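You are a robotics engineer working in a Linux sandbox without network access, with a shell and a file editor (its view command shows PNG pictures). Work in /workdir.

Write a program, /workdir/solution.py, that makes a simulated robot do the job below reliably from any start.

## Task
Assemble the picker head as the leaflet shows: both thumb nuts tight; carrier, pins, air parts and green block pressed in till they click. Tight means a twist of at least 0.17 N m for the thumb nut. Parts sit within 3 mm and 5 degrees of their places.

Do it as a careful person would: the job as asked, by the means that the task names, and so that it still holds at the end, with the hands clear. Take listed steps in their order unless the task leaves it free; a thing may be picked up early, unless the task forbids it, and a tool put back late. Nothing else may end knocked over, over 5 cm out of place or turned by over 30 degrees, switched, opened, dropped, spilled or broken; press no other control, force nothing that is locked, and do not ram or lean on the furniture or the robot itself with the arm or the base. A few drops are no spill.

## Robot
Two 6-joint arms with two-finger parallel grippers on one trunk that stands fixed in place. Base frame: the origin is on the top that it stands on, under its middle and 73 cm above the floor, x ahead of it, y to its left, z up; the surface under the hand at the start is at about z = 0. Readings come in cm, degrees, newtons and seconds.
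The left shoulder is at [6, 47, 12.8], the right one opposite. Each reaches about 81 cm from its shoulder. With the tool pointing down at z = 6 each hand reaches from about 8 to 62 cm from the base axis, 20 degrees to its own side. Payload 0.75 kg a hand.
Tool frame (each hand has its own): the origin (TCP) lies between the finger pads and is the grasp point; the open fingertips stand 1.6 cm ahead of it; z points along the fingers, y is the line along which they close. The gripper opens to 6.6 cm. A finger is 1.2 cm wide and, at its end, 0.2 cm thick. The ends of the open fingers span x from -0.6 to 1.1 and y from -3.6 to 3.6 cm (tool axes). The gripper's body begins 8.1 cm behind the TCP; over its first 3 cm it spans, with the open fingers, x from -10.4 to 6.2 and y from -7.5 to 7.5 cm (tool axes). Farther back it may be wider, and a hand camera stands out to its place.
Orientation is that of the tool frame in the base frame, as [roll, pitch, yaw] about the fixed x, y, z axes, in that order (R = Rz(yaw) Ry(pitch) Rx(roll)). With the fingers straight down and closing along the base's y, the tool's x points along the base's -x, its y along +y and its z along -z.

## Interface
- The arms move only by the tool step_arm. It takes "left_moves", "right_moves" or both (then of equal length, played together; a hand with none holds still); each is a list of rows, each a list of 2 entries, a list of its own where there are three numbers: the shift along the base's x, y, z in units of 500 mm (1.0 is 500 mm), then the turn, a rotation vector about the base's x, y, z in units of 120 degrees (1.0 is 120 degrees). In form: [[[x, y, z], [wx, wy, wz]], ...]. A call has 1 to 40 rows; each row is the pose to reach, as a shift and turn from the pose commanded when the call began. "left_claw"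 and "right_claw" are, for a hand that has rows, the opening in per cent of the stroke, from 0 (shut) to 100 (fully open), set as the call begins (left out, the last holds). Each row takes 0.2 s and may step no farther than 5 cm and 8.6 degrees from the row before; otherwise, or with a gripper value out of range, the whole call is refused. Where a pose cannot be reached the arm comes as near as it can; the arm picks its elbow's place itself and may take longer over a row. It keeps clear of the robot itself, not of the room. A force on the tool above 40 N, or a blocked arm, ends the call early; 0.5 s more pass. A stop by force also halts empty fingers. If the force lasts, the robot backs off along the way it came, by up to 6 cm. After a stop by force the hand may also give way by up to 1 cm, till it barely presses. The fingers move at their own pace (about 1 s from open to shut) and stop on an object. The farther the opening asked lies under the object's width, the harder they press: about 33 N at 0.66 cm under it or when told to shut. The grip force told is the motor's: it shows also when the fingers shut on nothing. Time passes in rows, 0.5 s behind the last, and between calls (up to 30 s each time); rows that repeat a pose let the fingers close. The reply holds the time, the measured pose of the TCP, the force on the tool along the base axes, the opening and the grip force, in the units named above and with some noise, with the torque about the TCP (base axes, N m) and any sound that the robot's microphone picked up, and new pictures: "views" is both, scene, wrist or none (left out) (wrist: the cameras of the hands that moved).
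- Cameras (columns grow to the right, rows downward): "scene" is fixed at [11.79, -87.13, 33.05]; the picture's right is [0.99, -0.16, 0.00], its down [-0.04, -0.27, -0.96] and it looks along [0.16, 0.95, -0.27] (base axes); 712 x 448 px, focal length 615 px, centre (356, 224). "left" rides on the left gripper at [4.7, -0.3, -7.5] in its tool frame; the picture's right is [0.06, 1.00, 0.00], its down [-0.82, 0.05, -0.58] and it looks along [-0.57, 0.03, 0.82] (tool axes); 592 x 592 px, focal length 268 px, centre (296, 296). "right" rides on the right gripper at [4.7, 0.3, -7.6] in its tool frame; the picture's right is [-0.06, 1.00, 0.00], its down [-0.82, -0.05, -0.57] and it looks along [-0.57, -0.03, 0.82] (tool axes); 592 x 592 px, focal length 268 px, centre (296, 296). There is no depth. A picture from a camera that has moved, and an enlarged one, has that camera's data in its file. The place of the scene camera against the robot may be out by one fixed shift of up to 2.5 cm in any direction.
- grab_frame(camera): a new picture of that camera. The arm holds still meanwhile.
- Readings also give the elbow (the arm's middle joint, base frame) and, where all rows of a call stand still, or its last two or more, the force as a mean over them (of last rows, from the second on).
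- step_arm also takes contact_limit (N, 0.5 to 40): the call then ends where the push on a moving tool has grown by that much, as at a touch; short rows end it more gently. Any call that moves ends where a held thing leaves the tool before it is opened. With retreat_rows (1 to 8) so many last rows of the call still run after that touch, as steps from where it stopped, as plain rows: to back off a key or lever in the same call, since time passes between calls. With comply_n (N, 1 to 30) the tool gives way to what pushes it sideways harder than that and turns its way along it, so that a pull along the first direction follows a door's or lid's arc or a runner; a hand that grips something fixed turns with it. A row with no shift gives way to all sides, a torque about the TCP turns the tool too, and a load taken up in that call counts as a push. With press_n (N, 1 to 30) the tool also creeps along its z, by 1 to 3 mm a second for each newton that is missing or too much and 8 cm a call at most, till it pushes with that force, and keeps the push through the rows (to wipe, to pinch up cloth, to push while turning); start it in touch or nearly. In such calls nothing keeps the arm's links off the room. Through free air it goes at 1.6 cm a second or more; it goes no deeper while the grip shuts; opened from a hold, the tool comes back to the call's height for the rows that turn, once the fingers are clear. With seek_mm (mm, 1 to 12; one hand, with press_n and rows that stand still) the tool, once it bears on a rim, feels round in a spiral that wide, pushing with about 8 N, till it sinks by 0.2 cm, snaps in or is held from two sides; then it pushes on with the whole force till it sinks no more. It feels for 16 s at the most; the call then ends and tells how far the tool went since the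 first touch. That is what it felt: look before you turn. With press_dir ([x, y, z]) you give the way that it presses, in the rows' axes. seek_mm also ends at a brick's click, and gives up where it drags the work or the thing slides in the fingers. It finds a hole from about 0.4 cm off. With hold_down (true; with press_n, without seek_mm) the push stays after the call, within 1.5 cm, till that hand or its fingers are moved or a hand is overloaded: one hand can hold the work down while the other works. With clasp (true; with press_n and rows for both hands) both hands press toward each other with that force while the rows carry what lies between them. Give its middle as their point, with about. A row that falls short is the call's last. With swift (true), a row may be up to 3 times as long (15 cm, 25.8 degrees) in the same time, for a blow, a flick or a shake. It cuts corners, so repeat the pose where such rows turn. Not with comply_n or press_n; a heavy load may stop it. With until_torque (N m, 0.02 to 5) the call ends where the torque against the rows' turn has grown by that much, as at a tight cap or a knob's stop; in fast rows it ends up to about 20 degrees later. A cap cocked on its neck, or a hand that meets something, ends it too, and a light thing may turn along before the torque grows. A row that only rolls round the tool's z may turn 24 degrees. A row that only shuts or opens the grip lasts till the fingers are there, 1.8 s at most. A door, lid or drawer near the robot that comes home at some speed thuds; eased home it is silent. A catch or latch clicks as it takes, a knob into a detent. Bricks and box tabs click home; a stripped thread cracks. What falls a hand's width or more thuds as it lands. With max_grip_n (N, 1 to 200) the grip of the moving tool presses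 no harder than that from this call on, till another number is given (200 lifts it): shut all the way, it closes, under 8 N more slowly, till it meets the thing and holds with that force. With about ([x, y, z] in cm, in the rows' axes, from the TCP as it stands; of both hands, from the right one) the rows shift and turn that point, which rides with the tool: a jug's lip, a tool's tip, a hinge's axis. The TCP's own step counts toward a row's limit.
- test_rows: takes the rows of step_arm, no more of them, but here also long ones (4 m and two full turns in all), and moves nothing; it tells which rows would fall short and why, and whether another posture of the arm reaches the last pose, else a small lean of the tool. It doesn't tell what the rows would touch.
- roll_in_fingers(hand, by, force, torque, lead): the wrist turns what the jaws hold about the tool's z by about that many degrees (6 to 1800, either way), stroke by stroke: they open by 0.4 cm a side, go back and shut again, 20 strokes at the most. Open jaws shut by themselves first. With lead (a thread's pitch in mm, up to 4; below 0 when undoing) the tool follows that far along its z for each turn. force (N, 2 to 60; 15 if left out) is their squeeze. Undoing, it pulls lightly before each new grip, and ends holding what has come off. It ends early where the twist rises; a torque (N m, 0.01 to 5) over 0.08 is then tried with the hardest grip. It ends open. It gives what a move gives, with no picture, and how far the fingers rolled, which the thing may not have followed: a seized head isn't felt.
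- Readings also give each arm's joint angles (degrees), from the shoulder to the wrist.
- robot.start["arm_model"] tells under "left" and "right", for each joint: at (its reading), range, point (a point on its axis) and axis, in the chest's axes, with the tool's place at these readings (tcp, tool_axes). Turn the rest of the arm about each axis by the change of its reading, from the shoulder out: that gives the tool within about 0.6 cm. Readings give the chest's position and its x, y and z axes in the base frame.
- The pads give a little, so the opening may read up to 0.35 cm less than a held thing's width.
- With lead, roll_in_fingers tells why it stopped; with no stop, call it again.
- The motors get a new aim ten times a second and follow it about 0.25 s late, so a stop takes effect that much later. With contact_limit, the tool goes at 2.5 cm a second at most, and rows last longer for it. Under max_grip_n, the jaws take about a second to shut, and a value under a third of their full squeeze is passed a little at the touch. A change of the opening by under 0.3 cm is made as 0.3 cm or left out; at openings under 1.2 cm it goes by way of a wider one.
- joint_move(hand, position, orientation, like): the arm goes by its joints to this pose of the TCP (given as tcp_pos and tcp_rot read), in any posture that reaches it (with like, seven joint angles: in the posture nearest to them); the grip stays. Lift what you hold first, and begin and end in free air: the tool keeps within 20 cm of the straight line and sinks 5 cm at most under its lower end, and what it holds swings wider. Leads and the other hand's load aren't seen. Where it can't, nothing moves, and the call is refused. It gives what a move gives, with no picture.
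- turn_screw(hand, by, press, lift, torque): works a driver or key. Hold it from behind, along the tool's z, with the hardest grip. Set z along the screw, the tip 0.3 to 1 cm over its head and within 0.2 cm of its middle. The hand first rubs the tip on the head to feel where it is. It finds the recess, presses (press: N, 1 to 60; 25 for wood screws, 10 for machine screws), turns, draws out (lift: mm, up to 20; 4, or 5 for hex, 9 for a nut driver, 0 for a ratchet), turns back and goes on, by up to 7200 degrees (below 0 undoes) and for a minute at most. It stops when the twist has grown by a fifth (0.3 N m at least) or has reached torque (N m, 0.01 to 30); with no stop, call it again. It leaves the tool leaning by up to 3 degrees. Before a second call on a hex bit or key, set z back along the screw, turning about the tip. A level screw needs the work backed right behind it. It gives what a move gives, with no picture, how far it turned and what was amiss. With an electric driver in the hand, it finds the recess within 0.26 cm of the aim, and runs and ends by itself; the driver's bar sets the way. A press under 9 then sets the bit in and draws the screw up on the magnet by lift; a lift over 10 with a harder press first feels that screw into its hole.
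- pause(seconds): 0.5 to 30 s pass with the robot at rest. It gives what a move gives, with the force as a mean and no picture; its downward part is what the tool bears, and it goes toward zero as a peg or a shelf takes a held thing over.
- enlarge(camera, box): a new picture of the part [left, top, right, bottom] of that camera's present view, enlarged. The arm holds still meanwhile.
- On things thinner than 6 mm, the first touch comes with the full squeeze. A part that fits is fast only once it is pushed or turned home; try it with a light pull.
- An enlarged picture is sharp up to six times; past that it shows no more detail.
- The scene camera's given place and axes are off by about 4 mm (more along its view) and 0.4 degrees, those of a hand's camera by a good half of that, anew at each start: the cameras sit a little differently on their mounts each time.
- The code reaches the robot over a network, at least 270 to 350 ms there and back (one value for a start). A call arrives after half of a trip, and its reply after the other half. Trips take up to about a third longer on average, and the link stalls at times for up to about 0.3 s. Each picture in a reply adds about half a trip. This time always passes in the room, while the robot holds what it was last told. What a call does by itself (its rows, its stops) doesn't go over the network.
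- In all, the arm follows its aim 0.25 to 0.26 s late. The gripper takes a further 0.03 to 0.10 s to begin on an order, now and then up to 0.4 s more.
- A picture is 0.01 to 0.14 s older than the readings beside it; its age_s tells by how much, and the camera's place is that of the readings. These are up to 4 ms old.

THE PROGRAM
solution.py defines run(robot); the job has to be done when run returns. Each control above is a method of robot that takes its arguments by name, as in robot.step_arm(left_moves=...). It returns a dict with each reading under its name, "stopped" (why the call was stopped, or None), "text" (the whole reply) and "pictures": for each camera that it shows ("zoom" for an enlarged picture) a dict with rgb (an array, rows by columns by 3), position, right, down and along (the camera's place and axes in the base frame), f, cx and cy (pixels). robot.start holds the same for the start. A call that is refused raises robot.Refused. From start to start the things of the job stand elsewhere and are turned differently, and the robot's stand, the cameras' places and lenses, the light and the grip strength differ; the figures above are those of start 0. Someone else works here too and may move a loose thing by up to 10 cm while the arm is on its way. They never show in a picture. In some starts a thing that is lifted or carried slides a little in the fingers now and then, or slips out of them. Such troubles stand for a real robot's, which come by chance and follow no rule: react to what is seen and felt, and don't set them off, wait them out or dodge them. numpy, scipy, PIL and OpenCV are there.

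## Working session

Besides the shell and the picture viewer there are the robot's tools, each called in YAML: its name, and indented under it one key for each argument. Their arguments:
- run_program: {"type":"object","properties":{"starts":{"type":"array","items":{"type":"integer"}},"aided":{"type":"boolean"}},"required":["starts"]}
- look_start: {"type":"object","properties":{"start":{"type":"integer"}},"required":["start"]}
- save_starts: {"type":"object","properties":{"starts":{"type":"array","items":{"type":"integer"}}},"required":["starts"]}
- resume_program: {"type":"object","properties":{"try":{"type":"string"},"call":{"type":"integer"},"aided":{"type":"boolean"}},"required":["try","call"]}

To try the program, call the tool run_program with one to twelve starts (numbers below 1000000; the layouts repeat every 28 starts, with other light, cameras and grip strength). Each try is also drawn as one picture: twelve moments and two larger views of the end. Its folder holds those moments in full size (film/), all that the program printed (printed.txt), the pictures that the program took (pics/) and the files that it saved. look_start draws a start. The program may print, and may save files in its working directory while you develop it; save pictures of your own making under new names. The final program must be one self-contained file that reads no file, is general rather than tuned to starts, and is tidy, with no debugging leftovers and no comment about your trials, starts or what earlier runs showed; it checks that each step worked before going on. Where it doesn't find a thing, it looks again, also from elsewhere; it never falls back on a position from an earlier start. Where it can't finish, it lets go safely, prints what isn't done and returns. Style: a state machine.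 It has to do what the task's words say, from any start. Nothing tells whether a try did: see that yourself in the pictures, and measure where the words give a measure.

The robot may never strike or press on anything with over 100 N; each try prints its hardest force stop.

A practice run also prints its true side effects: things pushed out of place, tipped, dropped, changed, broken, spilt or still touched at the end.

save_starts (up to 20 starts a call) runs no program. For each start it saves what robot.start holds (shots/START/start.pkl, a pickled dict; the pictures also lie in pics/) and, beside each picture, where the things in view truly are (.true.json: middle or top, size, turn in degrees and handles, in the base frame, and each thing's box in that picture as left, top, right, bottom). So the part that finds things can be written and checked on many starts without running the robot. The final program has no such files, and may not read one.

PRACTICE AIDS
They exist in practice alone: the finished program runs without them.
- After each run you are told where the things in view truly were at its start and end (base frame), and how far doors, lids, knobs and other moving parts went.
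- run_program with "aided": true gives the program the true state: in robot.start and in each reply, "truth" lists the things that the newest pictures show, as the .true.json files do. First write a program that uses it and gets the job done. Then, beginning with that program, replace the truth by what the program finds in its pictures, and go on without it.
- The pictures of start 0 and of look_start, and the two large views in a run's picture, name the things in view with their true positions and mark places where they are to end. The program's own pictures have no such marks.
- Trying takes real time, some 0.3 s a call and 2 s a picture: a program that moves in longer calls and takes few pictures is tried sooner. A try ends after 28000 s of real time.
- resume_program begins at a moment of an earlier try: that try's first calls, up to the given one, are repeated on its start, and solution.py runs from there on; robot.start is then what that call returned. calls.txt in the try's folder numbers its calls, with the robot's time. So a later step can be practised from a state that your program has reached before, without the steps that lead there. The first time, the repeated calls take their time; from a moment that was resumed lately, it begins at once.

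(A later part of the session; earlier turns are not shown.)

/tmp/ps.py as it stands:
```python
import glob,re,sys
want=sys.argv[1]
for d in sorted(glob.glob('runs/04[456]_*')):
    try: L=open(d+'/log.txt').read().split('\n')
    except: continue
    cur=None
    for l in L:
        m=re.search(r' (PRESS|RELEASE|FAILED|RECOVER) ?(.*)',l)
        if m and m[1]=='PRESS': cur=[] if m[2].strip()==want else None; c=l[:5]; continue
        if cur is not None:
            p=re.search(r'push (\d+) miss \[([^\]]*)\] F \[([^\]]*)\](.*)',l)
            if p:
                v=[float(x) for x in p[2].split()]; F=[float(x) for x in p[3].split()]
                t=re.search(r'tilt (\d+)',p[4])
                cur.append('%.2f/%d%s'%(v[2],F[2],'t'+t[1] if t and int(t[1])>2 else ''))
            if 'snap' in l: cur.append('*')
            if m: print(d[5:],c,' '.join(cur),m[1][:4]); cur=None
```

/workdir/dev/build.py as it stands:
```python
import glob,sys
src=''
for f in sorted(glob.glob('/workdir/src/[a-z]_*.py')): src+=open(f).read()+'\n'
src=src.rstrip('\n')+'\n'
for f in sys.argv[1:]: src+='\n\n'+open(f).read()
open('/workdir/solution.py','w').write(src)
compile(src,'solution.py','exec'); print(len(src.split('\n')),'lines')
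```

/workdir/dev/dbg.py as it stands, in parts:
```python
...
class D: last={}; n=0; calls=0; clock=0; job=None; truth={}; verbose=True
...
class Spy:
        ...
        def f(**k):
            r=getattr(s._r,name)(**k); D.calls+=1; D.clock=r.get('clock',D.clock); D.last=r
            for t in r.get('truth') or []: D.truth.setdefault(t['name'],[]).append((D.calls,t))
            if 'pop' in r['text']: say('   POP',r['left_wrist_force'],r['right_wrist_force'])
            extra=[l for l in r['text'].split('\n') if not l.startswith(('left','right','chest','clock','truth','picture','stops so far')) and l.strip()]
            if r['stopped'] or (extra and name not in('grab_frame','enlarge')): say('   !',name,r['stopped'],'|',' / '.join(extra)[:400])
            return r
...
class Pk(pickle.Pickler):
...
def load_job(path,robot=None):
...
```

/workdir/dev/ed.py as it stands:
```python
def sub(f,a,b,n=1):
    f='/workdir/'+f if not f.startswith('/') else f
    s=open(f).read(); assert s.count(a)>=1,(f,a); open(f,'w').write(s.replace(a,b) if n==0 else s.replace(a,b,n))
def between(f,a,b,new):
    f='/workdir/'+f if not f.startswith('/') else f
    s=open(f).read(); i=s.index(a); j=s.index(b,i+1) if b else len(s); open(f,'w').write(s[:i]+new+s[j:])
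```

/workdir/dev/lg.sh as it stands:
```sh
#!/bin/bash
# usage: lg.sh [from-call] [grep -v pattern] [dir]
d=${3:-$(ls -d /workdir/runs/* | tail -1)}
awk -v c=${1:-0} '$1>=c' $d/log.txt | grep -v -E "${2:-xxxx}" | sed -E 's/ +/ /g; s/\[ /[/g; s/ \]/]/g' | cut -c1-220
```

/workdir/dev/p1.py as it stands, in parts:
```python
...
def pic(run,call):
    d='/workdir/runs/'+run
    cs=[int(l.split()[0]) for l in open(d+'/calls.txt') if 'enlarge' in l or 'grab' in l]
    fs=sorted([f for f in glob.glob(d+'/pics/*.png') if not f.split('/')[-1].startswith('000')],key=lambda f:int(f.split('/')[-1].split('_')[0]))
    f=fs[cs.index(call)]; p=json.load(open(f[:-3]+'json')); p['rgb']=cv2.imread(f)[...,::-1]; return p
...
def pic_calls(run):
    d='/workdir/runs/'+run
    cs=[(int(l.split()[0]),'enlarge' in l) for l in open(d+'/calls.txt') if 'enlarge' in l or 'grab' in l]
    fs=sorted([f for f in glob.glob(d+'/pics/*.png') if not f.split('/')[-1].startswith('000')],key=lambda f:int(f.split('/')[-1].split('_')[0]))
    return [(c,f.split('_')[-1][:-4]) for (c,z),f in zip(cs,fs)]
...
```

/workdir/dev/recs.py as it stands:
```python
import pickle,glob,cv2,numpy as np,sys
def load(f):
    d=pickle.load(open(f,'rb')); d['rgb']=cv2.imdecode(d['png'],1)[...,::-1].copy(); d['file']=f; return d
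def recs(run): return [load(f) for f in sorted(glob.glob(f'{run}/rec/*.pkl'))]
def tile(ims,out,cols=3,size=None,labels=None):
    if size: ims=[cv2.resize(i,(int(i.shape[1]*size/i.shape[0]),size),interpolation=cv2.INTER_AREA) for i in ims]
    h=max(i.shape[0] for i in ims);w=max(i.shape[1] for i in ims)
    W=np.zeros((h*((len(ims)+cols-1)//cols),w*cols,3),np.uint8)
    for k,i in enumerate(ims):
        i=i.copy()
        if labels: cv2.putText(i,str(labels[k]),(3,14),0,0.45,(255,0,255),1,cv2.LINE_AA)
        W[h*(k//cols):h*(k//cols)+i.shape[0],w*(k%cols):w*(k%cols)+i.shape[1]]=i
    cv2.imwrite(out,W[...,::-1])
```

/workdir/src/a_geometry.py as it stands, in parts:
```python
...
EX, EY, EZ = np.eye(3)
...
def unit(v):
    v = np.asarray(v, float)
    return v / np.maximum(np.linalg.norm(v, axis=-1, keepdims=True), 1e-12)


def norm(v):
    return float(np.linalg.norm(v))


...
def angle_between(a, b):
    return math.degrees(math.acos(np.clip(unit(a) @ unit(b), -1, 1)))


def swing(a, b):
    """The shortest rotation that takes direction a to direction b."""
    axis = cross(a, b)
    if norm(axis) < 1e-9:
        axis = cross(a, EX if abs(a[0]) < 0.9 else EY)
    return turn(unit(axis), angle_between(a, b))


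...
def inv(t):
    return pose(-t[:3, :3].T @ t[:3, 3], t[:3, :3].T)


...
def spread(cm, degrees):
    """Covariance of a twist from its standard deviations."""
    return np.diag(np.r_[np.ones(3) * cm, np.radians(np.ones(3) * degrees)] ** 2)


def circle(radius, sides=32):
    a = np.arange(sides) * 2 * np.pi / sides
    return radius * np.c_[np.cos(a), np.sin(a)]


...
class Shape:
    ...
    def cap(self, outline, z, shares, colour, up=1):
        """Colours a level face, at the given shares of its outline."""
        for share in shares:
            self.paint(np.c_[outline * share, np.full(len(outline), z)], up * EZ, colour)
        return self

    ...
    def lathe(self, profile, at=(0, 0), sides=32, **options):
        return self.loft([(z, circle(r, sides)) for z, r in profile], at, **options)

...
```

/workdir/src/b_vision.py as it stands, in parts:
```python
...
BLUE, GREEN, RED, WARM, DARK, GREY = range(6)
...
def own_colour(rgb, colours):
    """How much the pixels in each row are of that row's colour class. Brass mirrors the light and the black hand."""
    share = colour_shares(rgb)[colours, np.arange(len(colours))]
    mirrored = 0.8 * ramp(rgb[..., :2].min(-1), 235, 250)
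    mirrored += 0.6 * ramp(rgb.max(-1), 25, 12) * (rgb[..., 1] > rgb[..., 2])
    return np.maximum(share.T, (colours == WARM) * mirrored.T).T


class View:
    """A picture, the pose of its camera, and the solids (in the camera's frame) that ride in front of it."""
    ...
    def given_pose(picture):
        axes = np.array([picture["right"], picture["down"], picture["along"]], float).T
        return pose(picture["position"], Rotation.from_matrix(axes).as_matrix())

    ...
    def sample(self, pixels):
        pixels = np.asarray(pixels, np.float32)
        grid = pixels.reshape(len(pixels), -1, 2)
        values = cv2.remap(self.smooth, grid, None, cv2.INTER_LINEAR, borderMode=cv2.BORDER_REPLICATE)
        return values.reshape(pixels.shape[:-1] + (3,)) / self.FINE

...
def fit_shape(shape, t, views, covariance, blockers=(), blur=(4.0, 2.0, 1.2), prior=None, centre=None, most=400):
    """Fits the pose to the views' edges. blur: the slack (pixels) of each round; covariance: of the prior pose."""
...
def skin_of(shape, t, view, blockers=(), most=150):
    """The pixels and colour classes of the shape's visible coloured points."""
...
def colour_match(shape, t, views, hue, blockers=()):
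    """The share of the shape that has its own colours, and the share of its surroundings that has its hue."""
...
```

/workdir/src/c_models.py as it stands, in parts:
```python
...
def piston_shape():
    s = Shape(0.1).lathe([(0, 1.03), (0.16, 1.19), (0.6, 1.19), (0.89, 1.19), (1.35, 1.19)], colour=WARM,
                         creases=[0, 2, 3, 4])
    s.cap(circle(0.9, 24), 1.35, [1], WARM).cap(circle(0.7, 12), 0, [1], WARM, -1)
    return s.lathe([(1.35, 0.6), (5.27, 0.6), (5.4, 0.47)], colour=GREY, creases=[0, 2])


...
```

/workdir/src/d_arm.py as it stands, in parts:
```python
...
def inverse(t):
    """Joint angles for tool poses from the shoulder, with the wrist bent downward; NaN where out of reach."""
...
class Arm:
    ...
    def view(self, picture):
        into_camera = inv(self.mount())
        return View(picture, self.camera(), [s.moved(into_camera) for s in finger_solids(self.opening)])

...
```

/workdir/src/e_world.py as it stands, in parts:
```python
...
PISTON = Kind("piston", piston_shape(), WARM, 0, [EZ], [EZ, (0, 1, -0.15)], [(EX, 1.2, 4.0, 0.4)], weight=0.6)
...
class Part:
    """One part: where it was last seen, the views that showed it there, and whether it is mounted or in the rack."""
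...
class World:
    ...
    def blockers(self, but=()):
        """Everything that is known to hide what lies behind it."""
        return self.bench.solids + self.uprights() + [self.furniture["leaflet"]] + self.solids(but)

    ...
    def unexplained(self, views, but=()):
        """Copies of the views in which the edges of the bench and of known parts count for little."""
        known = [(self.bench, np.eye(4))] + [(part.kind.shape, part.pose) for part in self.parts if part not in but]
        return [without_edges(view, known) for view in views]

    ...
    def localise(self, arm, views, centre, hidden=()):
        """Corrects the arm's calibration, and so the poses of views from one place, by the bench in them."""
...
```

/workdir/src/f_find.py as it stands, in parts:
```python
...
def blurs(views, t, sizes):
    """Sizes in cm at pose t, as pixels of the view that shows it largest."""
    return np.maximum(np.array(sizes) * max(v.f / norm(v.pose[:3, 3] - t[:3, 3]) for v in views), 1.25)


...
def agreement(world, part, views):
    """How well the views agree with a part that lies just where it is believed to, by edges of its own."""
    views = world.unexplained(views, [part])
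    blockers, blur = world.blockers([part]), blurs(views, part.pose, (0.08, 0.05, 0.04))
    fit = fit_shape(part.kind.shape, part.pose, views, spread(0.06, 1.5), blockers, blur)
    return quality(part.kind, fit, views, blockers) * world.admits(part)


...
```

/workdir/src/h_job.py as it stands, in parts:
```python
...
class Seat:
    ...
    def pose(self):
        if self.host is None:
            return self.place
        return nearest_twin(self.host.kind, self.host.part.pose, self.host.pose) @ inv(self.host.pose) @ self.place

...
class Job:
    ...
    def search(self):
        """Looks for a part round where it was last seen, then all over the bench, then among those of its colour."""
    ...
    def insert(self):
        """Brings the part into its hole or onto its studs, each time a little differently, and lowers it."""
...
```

```bash
cd /workdir && for d in runs/04[3456]_*; do echo -n "$(basename $d) "; grep -A1 "recognise piston" $d/log.txt 2>/dev/null | grep -E "recognise|agree" | head -4 | sed -E 's/ +/ /g; s/.*recognise piston \[([^]]*)\] z\[([^]]*)\].*/z[\2]/; s/.*agree piston//' | tr '\n' ' '; echo; done; cat dev/q*.py | head -0; ls dev
```

```text
043_start1  317 672s recognise piston 0.70 [-14.39 -1.7 3.52] z[-0. -0. 1.] x[ 1. -0.06 -0. ] TRUE-est [-0. -0. -0.] tilt 0 yaw 90.0 cpu 0.4  0.71  320 677s recognise piston 0.72 [-14.4 -1.69 3.54] z[0. 0. 1.] x[ 1. -0.07 -0. ] TRUE-est [-0. -0. -0.] tilt 0 yaw 90.0 cpu 0.3  0.80 
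044_start0  333 728s recognise piston 0.79 [-24.34 17.58 2.8 ] z[-0. 0. 1.] x[1. 0.05 0. ] TRUE-est [-0.1 -0.1 -0.1] tilt 0 yaw 37.0 cpu 0.8  0.84 
044_start10  61 153s recognise piston 0.69 [-9.23 5.74 3.51] z[-0. -0.01 1. ] x[ 0.99 -0.15 0. ] TRUE-est [ 0. -0. -0.] tilt 0 yaw -70.0 cpu 0.7  0.69  515 1120s recognise piston 0.65 [-9.22 5.72 3.48] z[-0. -0. 1.] x[ 0.98 -0.18 0. ] TRUE-est [ 0. -0. 0.] tilt 0 yaw -70.0 cpu 0.7  0.63 
044_start2  64 158s recognise piston 0.75 [-8.61 16.32 3.54] z[-0. 0. 1.] x[ 1. -0.01 0. ] TRUE-est [ 0. -0. -0.] tilt 0 yaw -16.0 cpu 0.9  0.63  330 685s recognise piston 0.62 [-8.61 16.35 3.5 ] z[-0. -0. 1.] x[ 1. -0.03 0. ] TRUE-est [ 0. -0. -0.] tilt 0 yaw -16.0 cpu 0.7  0.62 
044_start3  415 869s recognise piston 0.85 [-23.41 7.63 1.06] z[-0.99 0.03 -0.15] x[-0.04 -1. 0.05] TRUE-est [-0.1 -0. -0.1] tilt 99 yaw 94.0 cpu 0.6  0.87  418 873s recognise piston 0.84 [-23.41 7.64 1.04] z[-0.99 0.04 -0.15] x[-0.06 -0.98 0.2 ] TRUE-est [-0.1 -0. -0. ] tilt 99 yaw 94.0 cpu 0.6  0.82 
044_start4  64 157s recognise piston 0.70 [-15.37 -3.94 3.59] z[-0. -0. 1.] x[1. 0.07 0. ] TRUE-est [-0. 0. -0.1] tilt 0 yaw 32.0 cpu 0.5  0.75  379 789s recognise piston 0.75 [-15.38 -3.94 3.61] z[ 0. -0. 1.] x[1. 0.09 0. ] TRUE-est [-0. 0. -0.1] tilt 0 yaw 32.0 cpu 0.6  0.77 
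044_start5  368 831s recognise piston 0.76 [-24.53 2.89 2.69] z[ 0.02 -0.03 1. ] x[ 1. 0.05 -0.02] TRUE-est [0. 0. 0.] tilt 0 yaw -64.0 cpu 1.0  0.76 
044_start6  60 142s recognise piston 0.64 [-11.73 -0.9 3.6 ] z[-0.02 -0.01 1. ] x[1. 0.07 0.02] TRUE-est [-0.1 0. -0.1] tilt 0 yaw 113.0 cpu 0.9  0.67  346 740s recognise piston 0.71 [-11.77 -0.89 3.54] z[0.01 0. 1. ] x[ 1. 0. -0.01] TRUE-est [-0. -0. -0.] tilt 0 yaw 113.0 cpu 0.8  0.84 
044_start7  490 1095s recognise piston 0.81 [-10.43 8.38 3.54] z[-0. 0.01 1. ] x[ 1. 0.02 -0. ] TRUE-est [ 0. 0. -0.] tilt 0 yaw -23.0 cpu 1.1  0.73 
044_start8  320 673s recognise piston 0.81 [-23.36 18.12 1.04] z[-0.98 -0.09 -0.16] x[ 0.16 -0.86 -0.48] TRUE-est [-0.1 -0. -0. ] tilt 99 yaw 90.0 cpu 1.2  0.90 
044_start9  61 152s recognise piston 0.74 [-9.22 7.83 3.51] z[-0. -0.01 1. ] x[ 1. -0.02 0. ] TRUE-est [ 0. -0. -0.] tilt 0 yaw -19.0 cpu 0.6  0.61  456 1042s recognise piston 0.69 [-9.22 7.83 3.51] z[-0. -0.01 1. ] x[ 1. -0.07 0. ] TRUE-est [ 0. -0. -0.] tilt 0 yaw -19.0 cpu 0.8  0.76 
045_start11  63 146s recognise piston 0.71 [-16.09 5.3 3.49] z[-0. 0.01 1. ] x[ 0.99 -0.11 0. ] TRUE-est [-0. 0. 0.] tilt 0 yaw -144.0 cpu 1.2  0.62  312 674s recognise piston 0.69 [-16.1 5.35 3.51] z[ 0. -0.02 1. ] x[ 0.99 -0.11 -0.01] TRUE-est [-0. -0.1 -0. ] tilt 0 yaw -144.0 cpu 1.0  0.74 
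045_start12  68 161s recognise piston 0.74 [-9.83 7.43 3.53] z[-0. -0. 1.] x[1. 0.01 0. ] TRUE-est [ 0. -0. -0.] tilt 0 yaw -77.0 cpu 1.3  0.62  394 884s recognise piston 0.61 [-9.83 7.4 3.49] z[-0. -0. 1.] x[ 1. -0.02 0. ] TRUE-est [ 0. -0. 0.] tilt 0 yaw -77.0 cpu 1.2  0.64 
045_start13  490 1193s recognise piston 0.86 [-23.44 13.72 1.03] z[-0.98 -0.1 -0.16] x[ 0.18 -0.67 -0.72] TRUE-est [-0.1 -0. -0. ] tilt 99 yaw -83.0 cpu 1.2  0.88 
045_start14  67 162s recognise piston 0.66 [-11.15 -4.61 3.53] z[0.01 0.01 1. ] x[ 0.99 0.13 -0.01] TRUE-est [ 0. 0. -0.] tilt 0 yaw -55.0 cpu 1.2  0.66  381 835s recognise piston 0.71 [-11.12 -4.59 3.51] z[-0.01 -0.01 1. ] x[1. 0.08 0.01] TRUE-est [ 0. -0. -0.] tilt 0 yaw -55.0 cpu 1.1  0.81 
045_start15  318 653s recognise piston 0.80 [-14.87 4.27 3.51] z[0. 0. 1.] x[ 1. 0.07 -0. ] TRUE-est [-0. -0.1 -0. ] tilt 0 yaw -55.0 cpu 1.2  0.77 
045_start16  64 151s recognise piston 0.78 [-18.23 9.22 2.69] z[-0. -0. 1.] x[ 1. -0.04 0. ] TRUE-est [ 0. -0. 0.] tilt 0 yaw -154.0 cpu 1.4  0.79  396 846s recognise piston 0.68 [-18.22 9.17 2.67] z[-0.01 0. 1. ] x[ 0.97 -0.24 0.01] TRUE-est [0. 0. 0.] tilt 0 yaw -154.0 cpu 1.2  0.73 
045_start17  373 812s recognise piston 0.82 [-18.19 2.03 2.71] z[-0. 0. 1.] x[0.99 0.12 0. ] TRUE-est [-0. -0. -0.] tilt 0 yaw -66.0 cpu 1.5  0.78 
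045_start3  310 680s recognise piston 0.85 [-23.35 7.68 1.01] z[-0.99 0.04 -0.15] x[-0.08 -0.96 0.27] TRUE-est [-0.1 -0.1 -0. ] tilt 99 yaw 94.0 cpu 1.2  0.88 
045_start4 
045_start7  357 775s recognise piston 0.78 [-10.42 8.39 3.51] z[-0. 0. 1.] x[ 1. -0.02 0. ] TRUE-est [ 0. 0. -0.] tilt 0 yaw -23.0 cpu 1.1  0.79 
045_start9  61 144s recognise piston 0.75 [-9.22 7.84 3.52] z[-0. -0.01 1. ] x[ 1. -0.02 0. ] TRUE-est [ 0. -0. -0.] tilt 0 yaw -19.0 cpu 1.4  0.62  367 828s recognise piston 0.67 [-9.23 7.83 3.52] z[-0. -0. 1.] x[1. 0. 0.] TRUE-est [ 0. -0. -0.] tilt 0 yaw -19.0 cpu 1.0  0.75 
046_start28 
046_start29 z[-0. -0. 1.]  0.60 z[0. 0. 1.]  0.79 
046_start30 z[ 0. -0. 1.]  0.55 z[ 0. -0.01 1. ]  0.55 
046_start32 z[-0. -0. 1.]  0.72 z[ 0. -0. 1.]  0.76 
046_start33 z[0. 0. 1.]  0.75 
046_start34 z[-0. -0.01 1. ]  0.62 z[-0. -0. 1.]  0.76 
046_start36 z[-0.98 -0.09 -0.17]  0.88 
046_start38 
046_start41 z[-0.98 -0.1 -0.16]  0.85 
046_start44 z[0. 0. 1.]  0.78 z[-0. -0. 1.]  0.71 
_cfg.py
ba.py
base0.py
benchP.pkl
benchP2.pkl
benchP3.pkl
build.py
cache
dbg.py
ed.py
fing.py
fr1.py
fr2.py
fr3.py
fr4.py
fr5.py
fr6.py
fr7.py
geo1.py
geo2.py
geo3.py
geo4.py
go.sh
h1.py
h2.py
h3.py
kin.pkl
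kin1.py
kin2.py
kin3.py
leaf.py
leaf2.py
leaf3.py
lg.sh
lock0
lock1
mon.sh
mont.py
p1.py
parts0.py
parts1.py
partviews.pkl
plot.py
q1.py
q10.py
q11.py
q12.py
q13.py
q14.py
q15.py
q2.py
q3.py
q4.py
q5.py
q6.py
q7.py
q8.py
q9.py
recs.py
rect.py
s1.py
s2.py
s3.py
s4.py
s5.py
s6.py
s7.py
s8.py
sheet.py
sum.sh
tools.py
v011.pkl
x1.py
x2.py
x3.py
x4.py
x5.py
x6.py
x7.py
x8.py
```

```bash
cd /workdir && cat >> dev/p1.py <<'EOF'
def _on_level(s,pixels,z):
    flat=(np.asarray(pixels,float)-s.centre)/s.f
    rays=unit(np.concatenate([flat,np.ones_like(flat[...,:1])],-1)@s.pose[:3,:3].T); eye=s.pose[:3,3]
    return eye+rays*(z-eye[2])/np.minimum(rays[...,2:],-1e-3)
View.on_level=_on_level
def job_at(run,call):
    fs=sorted(glob.glob('/workdir/runs/%s/st/*.pkl'%run),key=lambda f:abs(int(f.split('/')[-1][:4])-call))
    return load_job(fs[0])[0]
def close_view(job,run,call,point,opening=None):
    hand=dict(pic_calls(run))[call-1]; arm=job.world.arms[hand=='right']; p=pic(run,call-1)
    arm.reading=View.given_pose(p)@inv(arm.given_mount); arm.q=inverse(inv(arm.shoulder)@arm.reading)
    if opening is not None: arm.opening=opening
    arm.state[arm.DRIFT]=0; arm.covariance[arm.DRIFT]=0; arm.covariance[:,arm.DRIFT]=0; arm.covariance[arm.DRIFT,arm.DRIFT]=spread(.07,.2)
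    vs=[arm.view(p),arm.view(pic(run,call))]
    job.world.localise(arm,vs,np.array(point,float)); return vs[1]
EOF
cat > dev/r1.py <<'EOF'
exec(open('/workdir/dev/p1.py').read())
import re
cases=[]
for d in sorted(glob.glob('/workdir/runs/04[56]_*')):
    run=d.split('/')[-1]; seen=set()
    try: Ls=open(d+'/log.txt').read().split('\n')
    except: continue
    if not os.path.exists(d+'/calls.txt'): continue
    for a in Ls:
        m=re.search(r'recognise piston (?:[0-9.]+ )?\[([^\]]*)\] z\[([^\]]*)\].*TRUE-est \[([^\]]*)\]',a)
        if m:
            c=int(a[:4]); p=np.array(m[1].split(),float); z=np.array(m[2].split(),float); e=norm(np.array(m[3].split(),float))
            if c in seen and e<0.35: continue
            seen.add(c)
            if e>=0.35: cases=[k for k in cases if k[:2]!=(run,c)]
            cases.append((run,c,p,z,e))
out=[]
nb=0
for run,c,p,z,e in cases:
    if e>0.35:
        nb+=1
        if nb>14: continue
    job=job_at(run,c); w=job.world
    w.parts=[q for q in w.parts if norm((q.pose[:3,3]-p)[:2])>2.5 and not (q.kind is PISTON)]
    v=close_view(job,run,c,p)
    out.append((run,c,pose(p,swing(EZ,z)),e,w,v))
    for q in w.parts: q.views=[]
D.job=job
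Pk(open('/workdir/dev/cache/pistons.pkl','wb'),4).dump((job,[o[:4]+([(q.kind,q.pose) for q in o[4].parts],o[5]) for o in out],0)); print(len(out))
EOF
python -u dev/r1.py
```

```text
47
```

```bash
cd /workdir && cat > dev/r2.py <<'EOF'
exec(open('/workdir/dev/p1.py').read())
job,cases=load_job('/workdir/dev/cache/pistons.pkl'); w=job.world
for run,c,t,e,parts,v in cases:
    w.parts=[Part(k,p) for k,p in parts]
    part=Part(PISTON,t); views=w.unexplained([v],[part]); bl=w.blockers([part])
    fit=fit_shape(PISTON.shape,t,views,spread(0.06,1.5),bl,blurs(views,t,(0.08,0.05,0.04)))
    ins,outs=colour_match(PISTON.shape,fit.pose,views,WARM,bl)
    px,col=skin_of(PISTON.shape,fit.pose,v,bl); oc=own_colour(v.sample(px),col)
    sight=unit(v.pose[:3,3]-t[:3,3])
    print(run,c,'BAD' if e>.35 else 'ok ','up%.2f view %2.0f'%(t[2,2],angle_between(sight,t[:3,2])),'edge %.2f in %.2f out %.2f'%(fit.score,ins,outs),'warm %d %.2f grey %d %.2f'%((col==WARM).sum(),oc[col==WARM].mean(),(col==GREY).sum(),oc[col==GREY].mean() if (col==GREY).any() else 0),'agree %.2f'%agreement(w,part,[v]))
EOF
python -u dev/r2.py
```

```text
045_start11 63 ok  up1.00 view 29 edge 0.69 in 0.45 out 0.00 warm 32 0.73 grey 78 0.34 agree 0.62
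045_start11 312 ok  up1.00 view 18 edge 0.71 in 0.89 out 0.00 warm 18 0.98 grey 11 0.74 agree 0.77
045_start12 68 ok  up1.00 view 28 edge 0.76 in 0.27 out 0.00 warm 31 0.71 grey 75 0.09 agree 0.61
045_start12 394 ok  up1.00 view 27 edge 0.72 in 0.46 out 0.00 warm 29 0.82 grey 71 0.31 agree 0.64
045_start13 490 ok  up-0.16 view 50 edge 0.83 in 0.97 out 0.00 warm 20 0.95 grey 54 0.98 agree 0.87
045_start14 67 ok  up1.00 view 19 edge 0.72 in 0.52 out 0.00 warm 19 0.91 grey 14 0.00 agree 0.66
045_start14 381 ok  up1.00 view 15 edge 0.73 in 0.94 out 0.00 warm 18 0.94 grey 0 0.00 agree 0.80
045_start15 318 ok  up1.00 view 15 edge 0.72 in 0.94 out 0.00 warm 18 0.94 grey 0 0.00 agree 0.79
045_start16 64 ok  up1.00 view 29 edge 0.75 in 0.90 out 0.00 warm 32 0.96 grey 78 0.87 agree 0.79
045_start16 396 ok  up1.00 view 19 edge 0.65 in 0.87 out 0.00 warm 18 0.74 grey 18 1.00 agree 0.72
045_start17 373 ok  up1.00 view 21 edge 0.72 in 0.98 out 0.00 warm 18 0.94 grey 31 1.00 agree 0.79
045_start3 310 ok  up-0.15 view 46 edge 0.83 in 0.98 out 0.00 warm 37 0.97 grey 99 0.98 agree 0.88
045_start7 357 ok  up1.00 view 15 edge 0.75 in 0.86 out 0.00 warm 18 0.86 grey 0 0.00 agree 0.79
045_start9 61 ok  up1.00 view 30 edge 0.74 in 0.34 out 0.00 warm 31 0.79 grey 79 0.16 agree 0.62
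045_start9 367 ok  up1.00 view 15 edge 0.73 in 0.81 out 0.00 warm 18 0.81 grey 0 0.00 agree 0.75
046_start29 70 ok  up1.00 view 21 edge 0.75 in 0.26 out 0.00 warm 19 0.77 grey 39 0.01 agree 0.60
046_start29 342 ok  up1.00 view 16 edge 0.80 in 0.79 out 0.00 warm 18 0.79 grey 0 0.00 agree 0.80
046_start30 70 ok  up1.00 view 29 edge 0.70 in 0.23 out 0.00 warm 32 0.66 grey 78 0.05 agree 0.56
046_start30 73 ok  up1.00 view 40 edge 0.73 in 0.22 out 0.00 warm 37 0.76 grey 97 0.01 agree 0.58
046_start30 342 ok  up1.00 view 30 edge 0.70 in 0.23 out 0.00 warm 33 0.65 grey 80 0.05 agree 0.56
046_start30 377 ok  up1.00 view 21 edge 0.66 in 0.25 out 0.00 warm 19 0.75 grey 39 0.01 agree 0.54
046_start30 380 BAD up0.87 view  7 edge 0.42 in 0.85 out 0.03 warm 18 0.85 grey 0 0.00 agree 0.54
046_start30 383 ok  up1.00 view 20 edge 0.67 in 0.29 out 0.00 warm 19 0.76 grey 32 0.02 agree 0.56
046_start30 387 BAD up0.85 view  5 edge 0.45 in 0.97 out 0.01 warm 19 0.97 grey 0 0.00 agree 0.60
046_start30 390 BAD up0.95 view 20 edge 0.38 in 0.44 out 0.00 warm 18 0.00 grey 25 0.75 agree 0.40
046_start30 403 BAD up0.88 view  7 edge 0.50 in 1.00 out 0.00 warm 17 1.00 grey 0 0.00 agree 0.65
046_start30 406 BAD up0.99 view  7 edge 0.68 in 0.93 out 0.00 warm 17 0.93 grey 0 0.00 agree 0.76
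046_start30 409 BAD up0.90 view  7 edge 0.50 in 1.00 out 0.00 warm 17 1.00 grey 0 0.00 agree 0.65
046_start30 412 BAD up0.99 view  8 edge 0.59 in 0.52 out 0.00 warm 17 0.52 grey 0 0.00 agree 0.57
046_start30 415 BAD up0.93 view  6 edge 0.48 in 0.74 out 0.05 warm 17 0.74 grey 0 0.00 agree 0.55
046_start30 420 BAD up0.91 view  8 edge 0.60 in 1.00 out 0.00 warm 18 1.00 grey 0 0.00 agree 0.72
046_start30 423 BAD up1.00 view  6 edge 0.63 in 0.76 out 0.00 warm 17 0.76 grey 0 0.00 agree 0.67
046_start30 436 BAD up0.86 view  7 edge 0.49 in 1.00 out 0.03 warm 17 1.00 grey 0 0.00 agree 0.63
046_start30 439 BAD up0.94 view 20 edge 0.39 in 0.47 out 0.00 warm 18 0.01 grey 26 0.79 agree 0.41
046_start30 444 BAD up0.93 view  5 edge 0.44 in 0.95 out 0.08 warm 18 0.95 grey 0 0.00 agree 0.57
046_start30 447 BAD up0.97 view  7 edge 0.62 in 0.81 out 0.00 warm 17 0.81 grey 0 0.00 agree 0.67
046_start30 612 ok  up1.00 view 29 edge 0.70 in 0.20 out 0.00 warm 32 0.53 grey 78 0.06 agree 0.55
046_start30 615 ok  up1.00 view 24 edge 0.72 in 0.25 out 0.00 warm 23 0.74 grey 61 0.06 agree 0.58
046_start32 67 ok  up1.00 view 29 edge 0.71 in 0.77 out 0.00 warm 32 0.83 grey 78 0.74 agree 0.73
046_start32 348 ok  up1.00 view 18 edge 0.69 in 0.90 out 0.00 warm 18 0.92 grey 3 0.82 agree 0.75
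046_start33 365 ok  up1.00 view 20 edge 0.67 in 1.00 out 0.00 warm 18 1.00 grey 18 1.00 agree 0.77
046_start34 65 ok  up1.00 view 30 edge 0.76 in 0.30 out 0.00 warm 32 0.72 grey 78 0.12 agree 0.62
046_start34 369 ok  up1.00 view 17 edge 0.71 in 0.94 out 0.00 warm 18 0.94 grey 0 0.00 agree 0.78
046_start36 291 ok  up-0.17 view 46 edge 0.84 in 0.97 out 0.00 warm 36 1.00 grey 99 0.96 agree 0.88
046_start41 348 ok  up-0.16 view 53 edge 0.80 in 0.97 out 0.00 warm 20 0.95 grey 54 0.97 agree 0.85
046_start44 66 ok  up1.00 view 30 edge 0.81 in 0.74 out 0.00 warm 33 0.95 grey 80 0.65 agree 0.79
046_start44 331 ok  up1.00 view 21 edge 0.65 in 0.89 out 0.00 warm 18 0.81 grey 26 0.94 agree 0.72
```

```bash
cd /workdir && for d in runs/046_* runs/045_start4; do echo "$(basename $d) $(grep -m1 CHOOSE $d/log.txt | sed -E 's/ +/ /g') | $(grep -m1 ' cpu [0-9]*\.[0-9]\{4\}' $d/log.txt) | $(ls $d/pics | wc -l) $(stat -c %y $d/log.txt | cut -c12-19)"; done; ls -la --time-style=full-iso runs/046_start28/pics | tail -3;  ls -la --time-style=full-iso runs/046_start38/pics | tail -3; cat runs/046_start28/printed.txt | head; python /tmp/ps.py "air silencer" | tail -30;  python /tmp/ps.py "pin carrier" | tail -22
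```

```text
046_start28  58 111s CHOOSE 09:04 |   58  111s cpu 294.410163336 | 64 09:04:06
046_start29  74 178s CHOOSE 08:41 |   57  107s cpu 266.75866246000004 | 442 09:21:49
046_start30  73 174s CHOOSE 08:40 |   57  107s cpu 245.185950981 | 744 09:53:53
046_start32  67 157s CHOOSE 08:34 |   58  106s cpu 302.46999517999996 | 416 09:15:55
046_start33  58 108s CHOOSE 08:53 |   58  108s cpu 245.445817473 | 424 09:45:31
046_start34  65 162s CHOOSE 08:55 |   58  114s cpu 265.431612655 | 444 09:45:12
046_start36  63 146s CHOOSE 08:47 |   57  102s cpu 279.40113907799997 | 404 09:26:10
046_start38  |   57  102s cpu 306.09995561299996 | 64 09:03:17
046_start41  60 133s CHOOSE 08:34 |   57  100s cpu 300.096231387 | 416 09:17:55
046_start44  66 154s CHOOSE 08:46 |   60  112s cpu 280.76849819399996 | 424 09:29:38
045_start4  |   58  108s cpu 260.67543409999996 | 64 07:18:33
-rw-r--r-- 1 agent agent 455808 1970-01-01 00:00:00.000000000 +0000 071_right.png
-rw-r--r-- 1 agent agent    197 1970-01-01 00:00:00.000000000 +0000 073_right.json
-rw-r--r-- 1 agent agent 449075 1970-01-01 00:00:00.000000000 +0000 073_right.png
-rw-r--r-- 1 agent agent 549122 1970-01-01 00:00:00.000000000 +0000 069_right.png
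-rw-r--r-- 1 agent agent    195 1970-01-01 00:00:00.000000000 +0000 072_right.json
-rw-r--r-- 1 agent agent 557988 1970-01-01 00:00:00.000000000 +0000 072_right.png
044_start0  103  0.78/9 0.77/14 0.75/17 0.68/22 * -0.03/21 RELE
044_start10  112  0.72/10 0.71/15 * 0.02/16 RELE
044_start2   82  0.20/9 0.19/15 * 0.07/18 RELE
044_start3   98  0.12/9 0.10/15 * -0.01/19 RELE
044_start4   88  0.72/12 0.72/16 0.70/19 0.69/23 0.67/27 * -0.09/23 RELE
044_start5   93  0.15/8 0.14/17 * 0.03/20 RELE
044_start6  105  0.80/11t3 0.80/15t5 0.80/18t6 0.78/22t8 * -0.12/22t3 RELE
044_start7  139  0.16/8 0.15/14 * 0.07/17 RELE
044_start8   95  0.79/11 0.73/15 0.19/15 * 0.10/23 RELE
044_start9  146  0.81/10t4 0.79/14t5 0.77/18t8 * -0.06/19 RELE
045_start11   80  0.70/10t3 0.16/9 * 0.04/17 RELE
045_start12  109  0.79/10 0.78/16 0.74/20 0.70/23t3 * -0.12/22 RELE
045_start13  231  0.83/11 0.82/15t4 0.78/17t4 0.73/22t6 * -0.08/0 RELE
045_start14  109  0.75/13 0.17/10 * 0.07/18 RELE
045_start15  105  0.83/13 0.81/15 * 0.10/17 RELE
045_start16  100  0.77/12 0.77/17 0.75/21 0.75/25 0.71/27 * -0.12/23 RELE
045_start17  100  0.94/11 0.93/14 0.93/18 0.92/22 0.92/25 0.92/29 0.86/31 0.65/33t6 FAIL
045_start17  125  0.72/11 0.18/10 * 0.07/17 RELE
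045_start3   97  0.19/9 0.16/15 * 0.07/18 RELE
045_start7  103  0.80/12 0.78/14 0.75/19 * 0.07/15t3 RELE
045_start9  114  0.42/6 0.17/10 0.14/16 * 0.08/21 RELE
046_start29   91  0.83/11 0.82/16 0.81/18 0.80/22 0.77/26 * -0.20/23 RELE
046_start30   92  0.14/8 * 0.03/14 RELE
046_start32   87  0.77/10 0.77/15 * 0.09/11 RELE
046_start33   96  0.68/11 0.16/9 * 0.07/15 RELE
046_start34  122  0.90/12 0.89/14 0.85/18 * 0.14/15t4 RELE
046_start36  101  0.27/5 0.23/12 * 0.10/16 RELE
046_start41   96  0.82/9 0.80/14 0.80/18t3 0.76/23t4 * -0.01/24 RELE
046_start44  107  0.80/11 0.79/15 0.77/19 0.76/23 0.69/24 0.66/29 * -0.15/24 RELE
044_start5  717  0.73/3 0.73/-2 0.64/7 0.57/10 0.41/17 * -0.01/23 RELE
044_start6  613  0.55/6 0.53/13 0.48/10 0.41/19 * -0.04/22 RELE
044_start7  901  0.51/8 0.44/9 * 0.06/15 RELE
044_start8  612  0.52/-2 0.49/2 0.45/13 0.40/14 * -0.05/18 RELE
045_start11  609  0.67/3 0.58/8 0.41/13 * -0.09/18 RELE
045_start12  688  0.60/10 0.60/0 0.56/8 0.41/18 * -0.03/21 RELE
045_start13  803  0.62/10 0.62/2 0.62/4 0.58/4 0.45/13 * -0.02/20 RELE
045_start14  659  0.59/8 0.46/13 0.38/17 * -0.04/21 RELE
045_start15  618  0.63/7 0.48/14 0.43/16 0.38/15 * -0.04/21 RELE
045_start16  744  0.65/-2 0.60/6 0.55/13 0.38/16 * -0.03/14 RELE
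045_start17  691  0.65/-1 0.61/9 0.54/7 0.50/11 * -0.02/14 RELE
045_start3  590  0.50/5 0.35/17 * -0.07/20 RELE
045_start7  650  0.62/2 0.58/9 0.41/13 * -0.04/20 RELE
045_start9  718  0.38/18 0.35/19 * -0.08/21 RELE
046_start29  612  0.62/9 0.60/6 0.59/8 0.44/8 * -0.02/19 RELE
046_start30 1021  0.61/3 0.61/5 0.52/8 0.44/7 0.41/15 * 0.01/23 RELE
046_start32  650  0.67/4 0.62/7 0.48/12 0.34/12 * -0.05/19 RELE
046_start33  721  0.73/5 0.68/4 0.57/9 0.46/11 * 0.03/20 RELE
046_start34  669  0.62/3 0.46/11 0.39/14 * -0.03/25 RELE
046_start36  574  0.88/-5 0.80/5 0.65/1 0.53/12 0.33/15 * -0.04/17 RELE
046_start41  629  0.60/3 0.60/7 0.53/14 0.47/16 0.35/17 * -0.02/25 RELE
046_start44  657  0.56/3 0.44/11 0.35/12 0.33/19 * -0.06/19 RELE
```

```bash
cd /workdir && sh dev/lg.sh 395 'localise|PLAN|STEADY|agree' runs/046_start34 | awk '$1<446' | cut -c1-190; echo; sh dev/lg.sh 648 'localise|PLAN|STEADY|agree' runs/046_start30 | awk '$1<675' | cut -c1-190
```

```text
 397 942s recognise end plate [-3.11 21.43 2.03] z[-0.01 -0. 1.] x[1. -0. 0.01] TRUE-est [0. 0.1 -0.] tilt 0 yaw -90.0 cpu 1.0
 397 942s leg end plate left cost 0.0 final 1 pick [-3.13 21.1 3.33] z[0.01 0. -1.] x[0. 1. 0.] open 6.6 place [0. 0.33 10.1] z[0. 0. -1.] x[0. -1. 0.] cpu 0.0
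 397 942s GRASP end plate 
 398 946s grip 6.60 -> 6.59 0.1
 399 949s slide l [-3.13 21.1 5.33] err [-0.01 0.05 -0.05 -0.1 -0.04 0.11] F [-1. 3. -2.] 
 400 951s slide l [-3.13 21.1 4.03] err [0.1 -0.08 -0.06 0.13 0.04 0.14] F [4. -4. -1.] 
 401 953s slide l [-3.13 21.1 3.33] err [-0.01 0.02 -0.04 0.15 -0.08 0.16] F [-1. 2. -2.] 
 402 955s grip 0.00 -> 5.14 29.4
 403 958s slide l [-3.13 21.08 7.77] err [-0.04 0.07 0.06 -0.16 -0.13 0.07] F [-3. 4. -3.] TRUE-est [0.05 0.1 -0.06] tilt 0 yaw -90.0
 403 958s CARRY end plate 
 406 966s held 0.74 change [0. 0.02 0.04 0.57 0.04 0.14] cpu 0.3
 406 966s miss [-0.03 -0.03 6.55 -0.02 -0.8 -0.13] TRUE-est [-0.07 -0.07 0.05] tilt 1 yaw 90.0
 406 966s ALIGN end plate 
 407 970s slide l [0.03 0.35 14.3] err [-0.06 0.01 -0.11 0.16 0.31 0.1] F [-5. 7. -6.] TRUE-est [-0.04 -0.11 0.02] tilt 0 yaw 90.0
 409 970s held 0.79 change [-0. 0. -0. 0.26 0.1 -0.01] cpu 0.3
 409 970s miss [-0.04 0.01 4.5 0.06 0.04 0.11] TRUE-est [-0.06 -0.11 0.] tilt 0 yaw 90.0
 409 970s INSERT end plate 
 410 974s slide l [0.03 0.34 13.85] err [-0.05 0.05 -0.13 0.16 -0.06 0.12] F [3. -2. -1.] TRUE-est [-0.06 -0.06 0.08] tilt 0 yaw 90.0
 411 976s slide l [0.03 0.34 13.] err [0.09 -0.17 0.46 -0.73 -0.37 0.26] F [6. -10. 15.] TRUE-est [0. -0.02 0.04] tilt 1 yaw 90.0
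 412 977s slide l [0.03 0.34 12.9] err [0.06 -0.14 0.55 -0.85 -0.36 -0.14] F [3. -6. 13.] TRUE-est [0.03 -0.05 0.05] tilt 1 yaw 90.0
 413 979s push 5 miss [-0.03 0.01 3.75 -0.14 0.04 0.04] F [-6. 10. 5.] TRUE-est [0.03 -0.01 0.05] tilt 0 yaw 90.0
 414 980s slide l [0.03 0.34 13.75] err [0.12 -0.11 -0.17 0.05 0.05 0.02] F [-3. 5. -1.] TRUE-est [-0.02 -0.09 0.02] tilt 0 yaw 90.0
 415 982s slide l [0.03 0.34 12.9] err [0.06 -0.08 0.59 -0.73 -0.46 0.06] F [10. -16. 4.] TRUE-est [0.03 -0. 0.01] tilt 1 yaw 90.0
 416 984s push 5 miss [-0.01 0.01 3.74 -0.14 0.05 0.03] F [-6. 10. 5.] TRUE-est [0.01 -0.11 0.06] tilt 0 yaw 90.0
 417 986s slide l [-0.04 0.25 13.74] err [-0.03 -0.01 -0.13 0.16 0.25 0.01] F [-8. 15. -5.] TRUE-est [0. -0.01 -0.01] tilt 0 yaw 90.0
 418 988s slide l [-0.04 0.25 12.9] err [0.11 -0.12 0.58 -0.73 -0.46 0.06] F [7. -12. 10.] TRUE-est [-0.05 -0.07 0.02] tilt 1 yaw 90.0
 419 990s push 5 miss [-0.05 -0.05 3.75 -0.14 -0.06 0.04] F [-6. 11. 5.] TRUE-est [-0.05 -0.05 0.05] tilt 0 yaw 90.0
 420 991s slide l [0.14 0.31 13.75] err [-0.02 0.04 -0.15 0.27 0.15 0.31] F [-9. 15. -5.] TRUE-est [0.01 -0.11 0.] tilt 1 yaw 90.0
 421 993s slide l [0.14 0.31 12.9] err [0.03 -0.06 0.56 -0.74 -0.36 -0.04] F [7. -12. 10.] TRUE-est [-0.05 -0.09 0.04] tilt 1 yaw 90.0
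 422 995s push 5 miss [0.09 -0.01 3.76 -0.14 -0.05 -0.07] F [-6. 11. 5.] TRUE-est [0.01 -0.09 0.04] tilt 0 yaw 90.0
 422 995s FAILED 1 Trouble('it does not go in') -> recover
 422 995s RECOVER end plate 
 424 999s slide l [0.18 0.29 15.] err [0. -0.04 -0.04 -0.2 -0.1 -0.04] F [-1. 2. -3.] TRUE-est [0.05 -0.1 0.04] tilt 0 yaw 90.0
 426 999s held 0.76 change [0.01 0. 0. -0.1 -0.2 0.03] cpu 0.3
 426 999s miss [0.13 -0.14 5.28 -0.2 -0. -0.12] TRUE-est [-0.03 -0.06 0.02] tilt 0 yaw 90.0
 426 999s leg end plate left cost 0.0 final 1 pick [0.16 0.22 14.98] z[-0.01 -0.01 -1.] x[0. -1. 0.01] open 6.6 place [-0.03 -0.35 10.1] z[0.01 0. -1.] x[-0. 1. 0.] cpu 0.0
 426 999s CARRY end plate 
 429 1008s held 0.85 change [-0.02 -0.01 0. -0.17 0.05 -0.] cpu 0.3
 429 1008s miss [0.06 0.16 6.9 -0.06 -0.26 0.41] TRUE-est [0.04 0.14 0.] tilt 0 yaw -90.0
 429 1008s ALIGN end plate 
 430 1012s slide l [-0.02 -0.33 14.31] err [-0.1 -0.07 0.07 0.03 0.05 -0.32] F [-2. 3. -3.] TRUE-est [-0. 0.07 0.03] tilt 0 yaw -90.0
 432 1012s held 0.84 change [0.04 0. -0.02 0.1 -0.15 -0.01] cpu 0.2
 432 1012s miss [-0.1 -0.03 4.7 -0.13 0.19 -0.27] TRUE-est [-0. 0.03 -0.] tilt 0 yaw -90.0
 432 1012s INSERT end plate 
 433 1016s slide l [-0.03 -0.38 13.83] err [-0.02 -0.06 0.04 -0.03 -0.12 -0.25] F [-1. 2. -1.] TRUE-est [0.01 0.06 0.01] tilt 0 yaw -90.0
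 434 1018s slide l [-0.03 -0.38 12.98] err [-0.03 -0.08 0.24 -0.23 -0.12 -0.42] F [5. -8. 3.] TRUE-est [0.02 0.09 -0.04] tilt 0 yaw -91.0
 435 1019s slide l [-0.03 -0.38 12.88] err [-0.05 -0.04 0.17 -0.12 -0.13 -0.12] F [1. -2. 3.] TRUE-est [-0.06 0.05 0.03] tilt 0 yaw -90.0
 437 1019s held 0.81 change [-0.04 -0.05 -0.11 0.23 1.57 -0.42] cpu 0.4
 437 1019s miss [-0.1 -0.07 3.45 1.51 0.12 0.29] TRUE-est [0. 0.07 -0.15] tilt 0 yaw -90.0
 438 1023s slide l [0.02 -0.31 11.08] err [-0.07 -0.12 0.15 -0.03 0.01 -0.31] F [9. -17. 0.] TRUE-est [0.06 0.12 -0.15] tilt 2 yaw -91.0
 440 1023s held 0.84 change [0.04 0.05 0.11 -0.28 -1.57 0.42] cpu 0.3
 440 1023s miss [0.02 -0.07 1.54 -1.58 -0.29 -0.74] TRUE-est [-0.02 0.07 0.06] tilt 2 yaw -91.0
 441 1027s slide l [-0.03 -0.39 9.98] err [-0.03 0.02 0.05 -0.05 -0.1 -0.15] F [-7. 13. -3.] TRUE-est [-0.07 -0.02 0.05] tilt 0 yaw -90.0
 441 1027s RELEASE end plate 
 443 1030s grip 5.94 -> 5.96 0.1
 444 1032s slide l [-0.09 -0.37 15.61] err [-0.02 0.03 0.13 -0.22 0.01 0.02] F [-5. 10. -5.] 
 444 1032s VERIFY end plate 

 650 1705s held 0.79 change [0. 0.01 0. -0.71 -0.18 -0.31] cpu 0.3
 650 1705s miss [0.1 -0.05 6.56 0.16 0.53 0.13] TRUE-est [-0. -0.05 0.04] tilt 1 yaw 90.0
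 650 1705s ALIGN end plate 
 651 1709s slide l [0. 0.61 13.92] err [0. 0.05 -0.15 0.37 0.25 -0.28] F [-2. 3. -5.] TRUE-est [0. -0.06 0.06] tilt 1 yaw 90.0
 653 1709s held 0.80 change [0. 0. -0. -0.09 0.05 0.01] cpu 0.3
 653 1709s miss [-0.03 0.03 4.46 0.27 0.35 -0.31] TRUE-est [0.03 -0.03 0.04] tilt 1 yaw 90.0
 653 1709s INSERT end plate 
 654 1712s slide l [0. 0.62 13.46] err [-0.09 -0.07 -0.18 0.07 0.15 -0.21] F [-1. 1. -3.] TRUE-est [-0. -0.03 0.03] tilt 0 yaw 90.0
 655 1714s slide l [0. 0.62 13.46] err [-0.11 -0.05 0.03 -0.13 0.05 -0.09] F [0. 0. -3.] TRUE-est [0.01 -0.05 0.02] tilt 0 yaw 90.0
 656 1716s slide l [0. 0.62 13.46] err [-0.04 0.11 0.05 0.17 0.05 -0.07] F [-7. 9. -6.] TRUE-est [0.04 -0.01 0.01] tilt 1 yaw 90.0
 657 1718s slide l [0. 0.62 13.46] err [-0.01 -0.02 0.06 -0.13 -0.05 0.04] F [8. -12. 2.] TRUE-est [0.11 0.02 -0.01] tilt 0 yaw 90.0
 658 1720s slide l [0. 0.62 12.61] err [0.12 -0.09 0.15 -0.14 -0.14 0.12] F [2. -2. 4.] TRUE-est [0.07 -0.01 0.05] tilt 0 yaw 90.0
 659 1722s slide l [0. 0.62 12.51] err [0.07 -0.08 0.11 -0.23 -0.24 0.02] F [14. -18. 1.] TRUE-est [0.02 -0.01 -0.01] tilt 0 yaw 90.0
 661 1722s held 0.77 change [-0. -0. -0. -0.1 0.07 -0.02] cpu 0.3
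 661 1722s miss [0.08 -0.09 3.33 -0.29 -0.15 0.04] TRUE-est [0.02 -0.01 -0.03] tilt 0 yaw 90.0
 662 1726s slide l [0. 0.61 10.81] err [0.19 -0.2 0.59 -0.6 -0.43 0.21] F [7. -8. 14.] TRUE-est [-0. 0.01 0.01] tilt 0 yaw 90.0
 663 1728s push 5 miss [0.14 -0.19 2.07 -0.5 -0.25 0.26] F [-2. 3. 6.] TRUE-est [0.06 -0.01 0.03] tilt 0 yaw 90.0
 664 1730s slide l [0. 0.61 11.68] err [0.09 0.08 0.02 0.31 -0.14 -0.01] F [3. -4. -6.] TRUE-est [0. 0.01 0.01] tilt 0 yaw 90.0
 665 1732s slide l [0. 0.61 10.81] err [0.15 -0.25 0.55 -0.7 -0.24 0.15] F [6. -6. 13.] TRUE-est [0.04 -0.04 0.04] tilt 0 yaw 90.0
 666 1733s push 5 miss [0.11 -0.18 2.08 -0.49 -0.14 0.03] F [-4. 5. 5.] TRUE-est [-0.01 -0.02 0.02] tilt 0 yaw 90.0
 667 1736s slide l [-0.07 0.53 11.69] err [0.03 0.09 -0.01 0.41 0.14 -0.08] F [0. 0. -8.] TRUE-est [0.05 -0.01 0.04] tilt 1 yaw 90.0
 668 1738s slide l [-0.07 0.53 10.81] err [0.09 -0.18 0.59 -0.7 -0.34 0.07] F [10. -12. 8.] TRUE-est [0.08 -0.02 0.01] tilt 0 yaw 90.0
 669 1740s push 5 miss [-0.02 -0.18 2.05 -0.19 -0.05 0.01] F [-8. 10. 4.] TRUE-est [0.02 -0.02 0.05] tilt 0 yaw 90.0
 670 1741s slide l [0.11 0.59 11.66] err [-0.09 -0.01 0.06 0.12 0.05 -0.07] F [-7. 8. -6.] TRUE-est [-0.02 -0.06 -0.01] tilt 0 yaw 90.0
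 671 1744s slide l [0.11 0.59 10.81] err [0.06 -0.2 0.57 -0.58 -0.05 0.] F [4. -5. 11.] TRUE-est [0.03 -0.07 0.02] tilt 0 yaw 90.0
 672 1745s push 5 miss [0.17 -0.25 2.08 -0.68 -0.14 0.02] F [2. -3. 10.] TRUE-est [0.03 -0.05 0.02] tilt 0 yaw 90.0
 672 1745s FAILED 1 Trouble('it does not go in') -> recover
 672 1745s RECOVER end plate 
 674 1749s slide l [0.17 0.37 14.61] err [-0.08 0.1 -0.06 0.12 -0.01 0.03] F [-2. 2. -4.] TRUE-est [0.01 -0.04 0.06] tilt 0 yaw 90.0
```

```bash
cd /workdir && cat > /tmp/e.py <<'EOF'
import sys; sys.path.insert(0,'/workdir/dev')
from ed import *
f='src/c_models.py'
sub(f,'''    return s.lathe([(1.35, 0.6), (5.27, 0.6), (5.4, 0.47)], colour=GREY, creases=[0, 2])
''','''    return s.lathe([(1.35, 0.6), (5.27, 0.6), (5.4, 0.47)], creases=[0, 2]).cap(circle(0.33, 16), 5.4, [1], GREY)
''')
EOF
python /tmp/e.py; python dev/build.py dev/dbg.py; python -u dev/r2.py | awk '{print $1,$2,$3,$4,$6,$8,$10,$NF}' | column -c 200
```

```text
2790 linesbash: column: command not found
```

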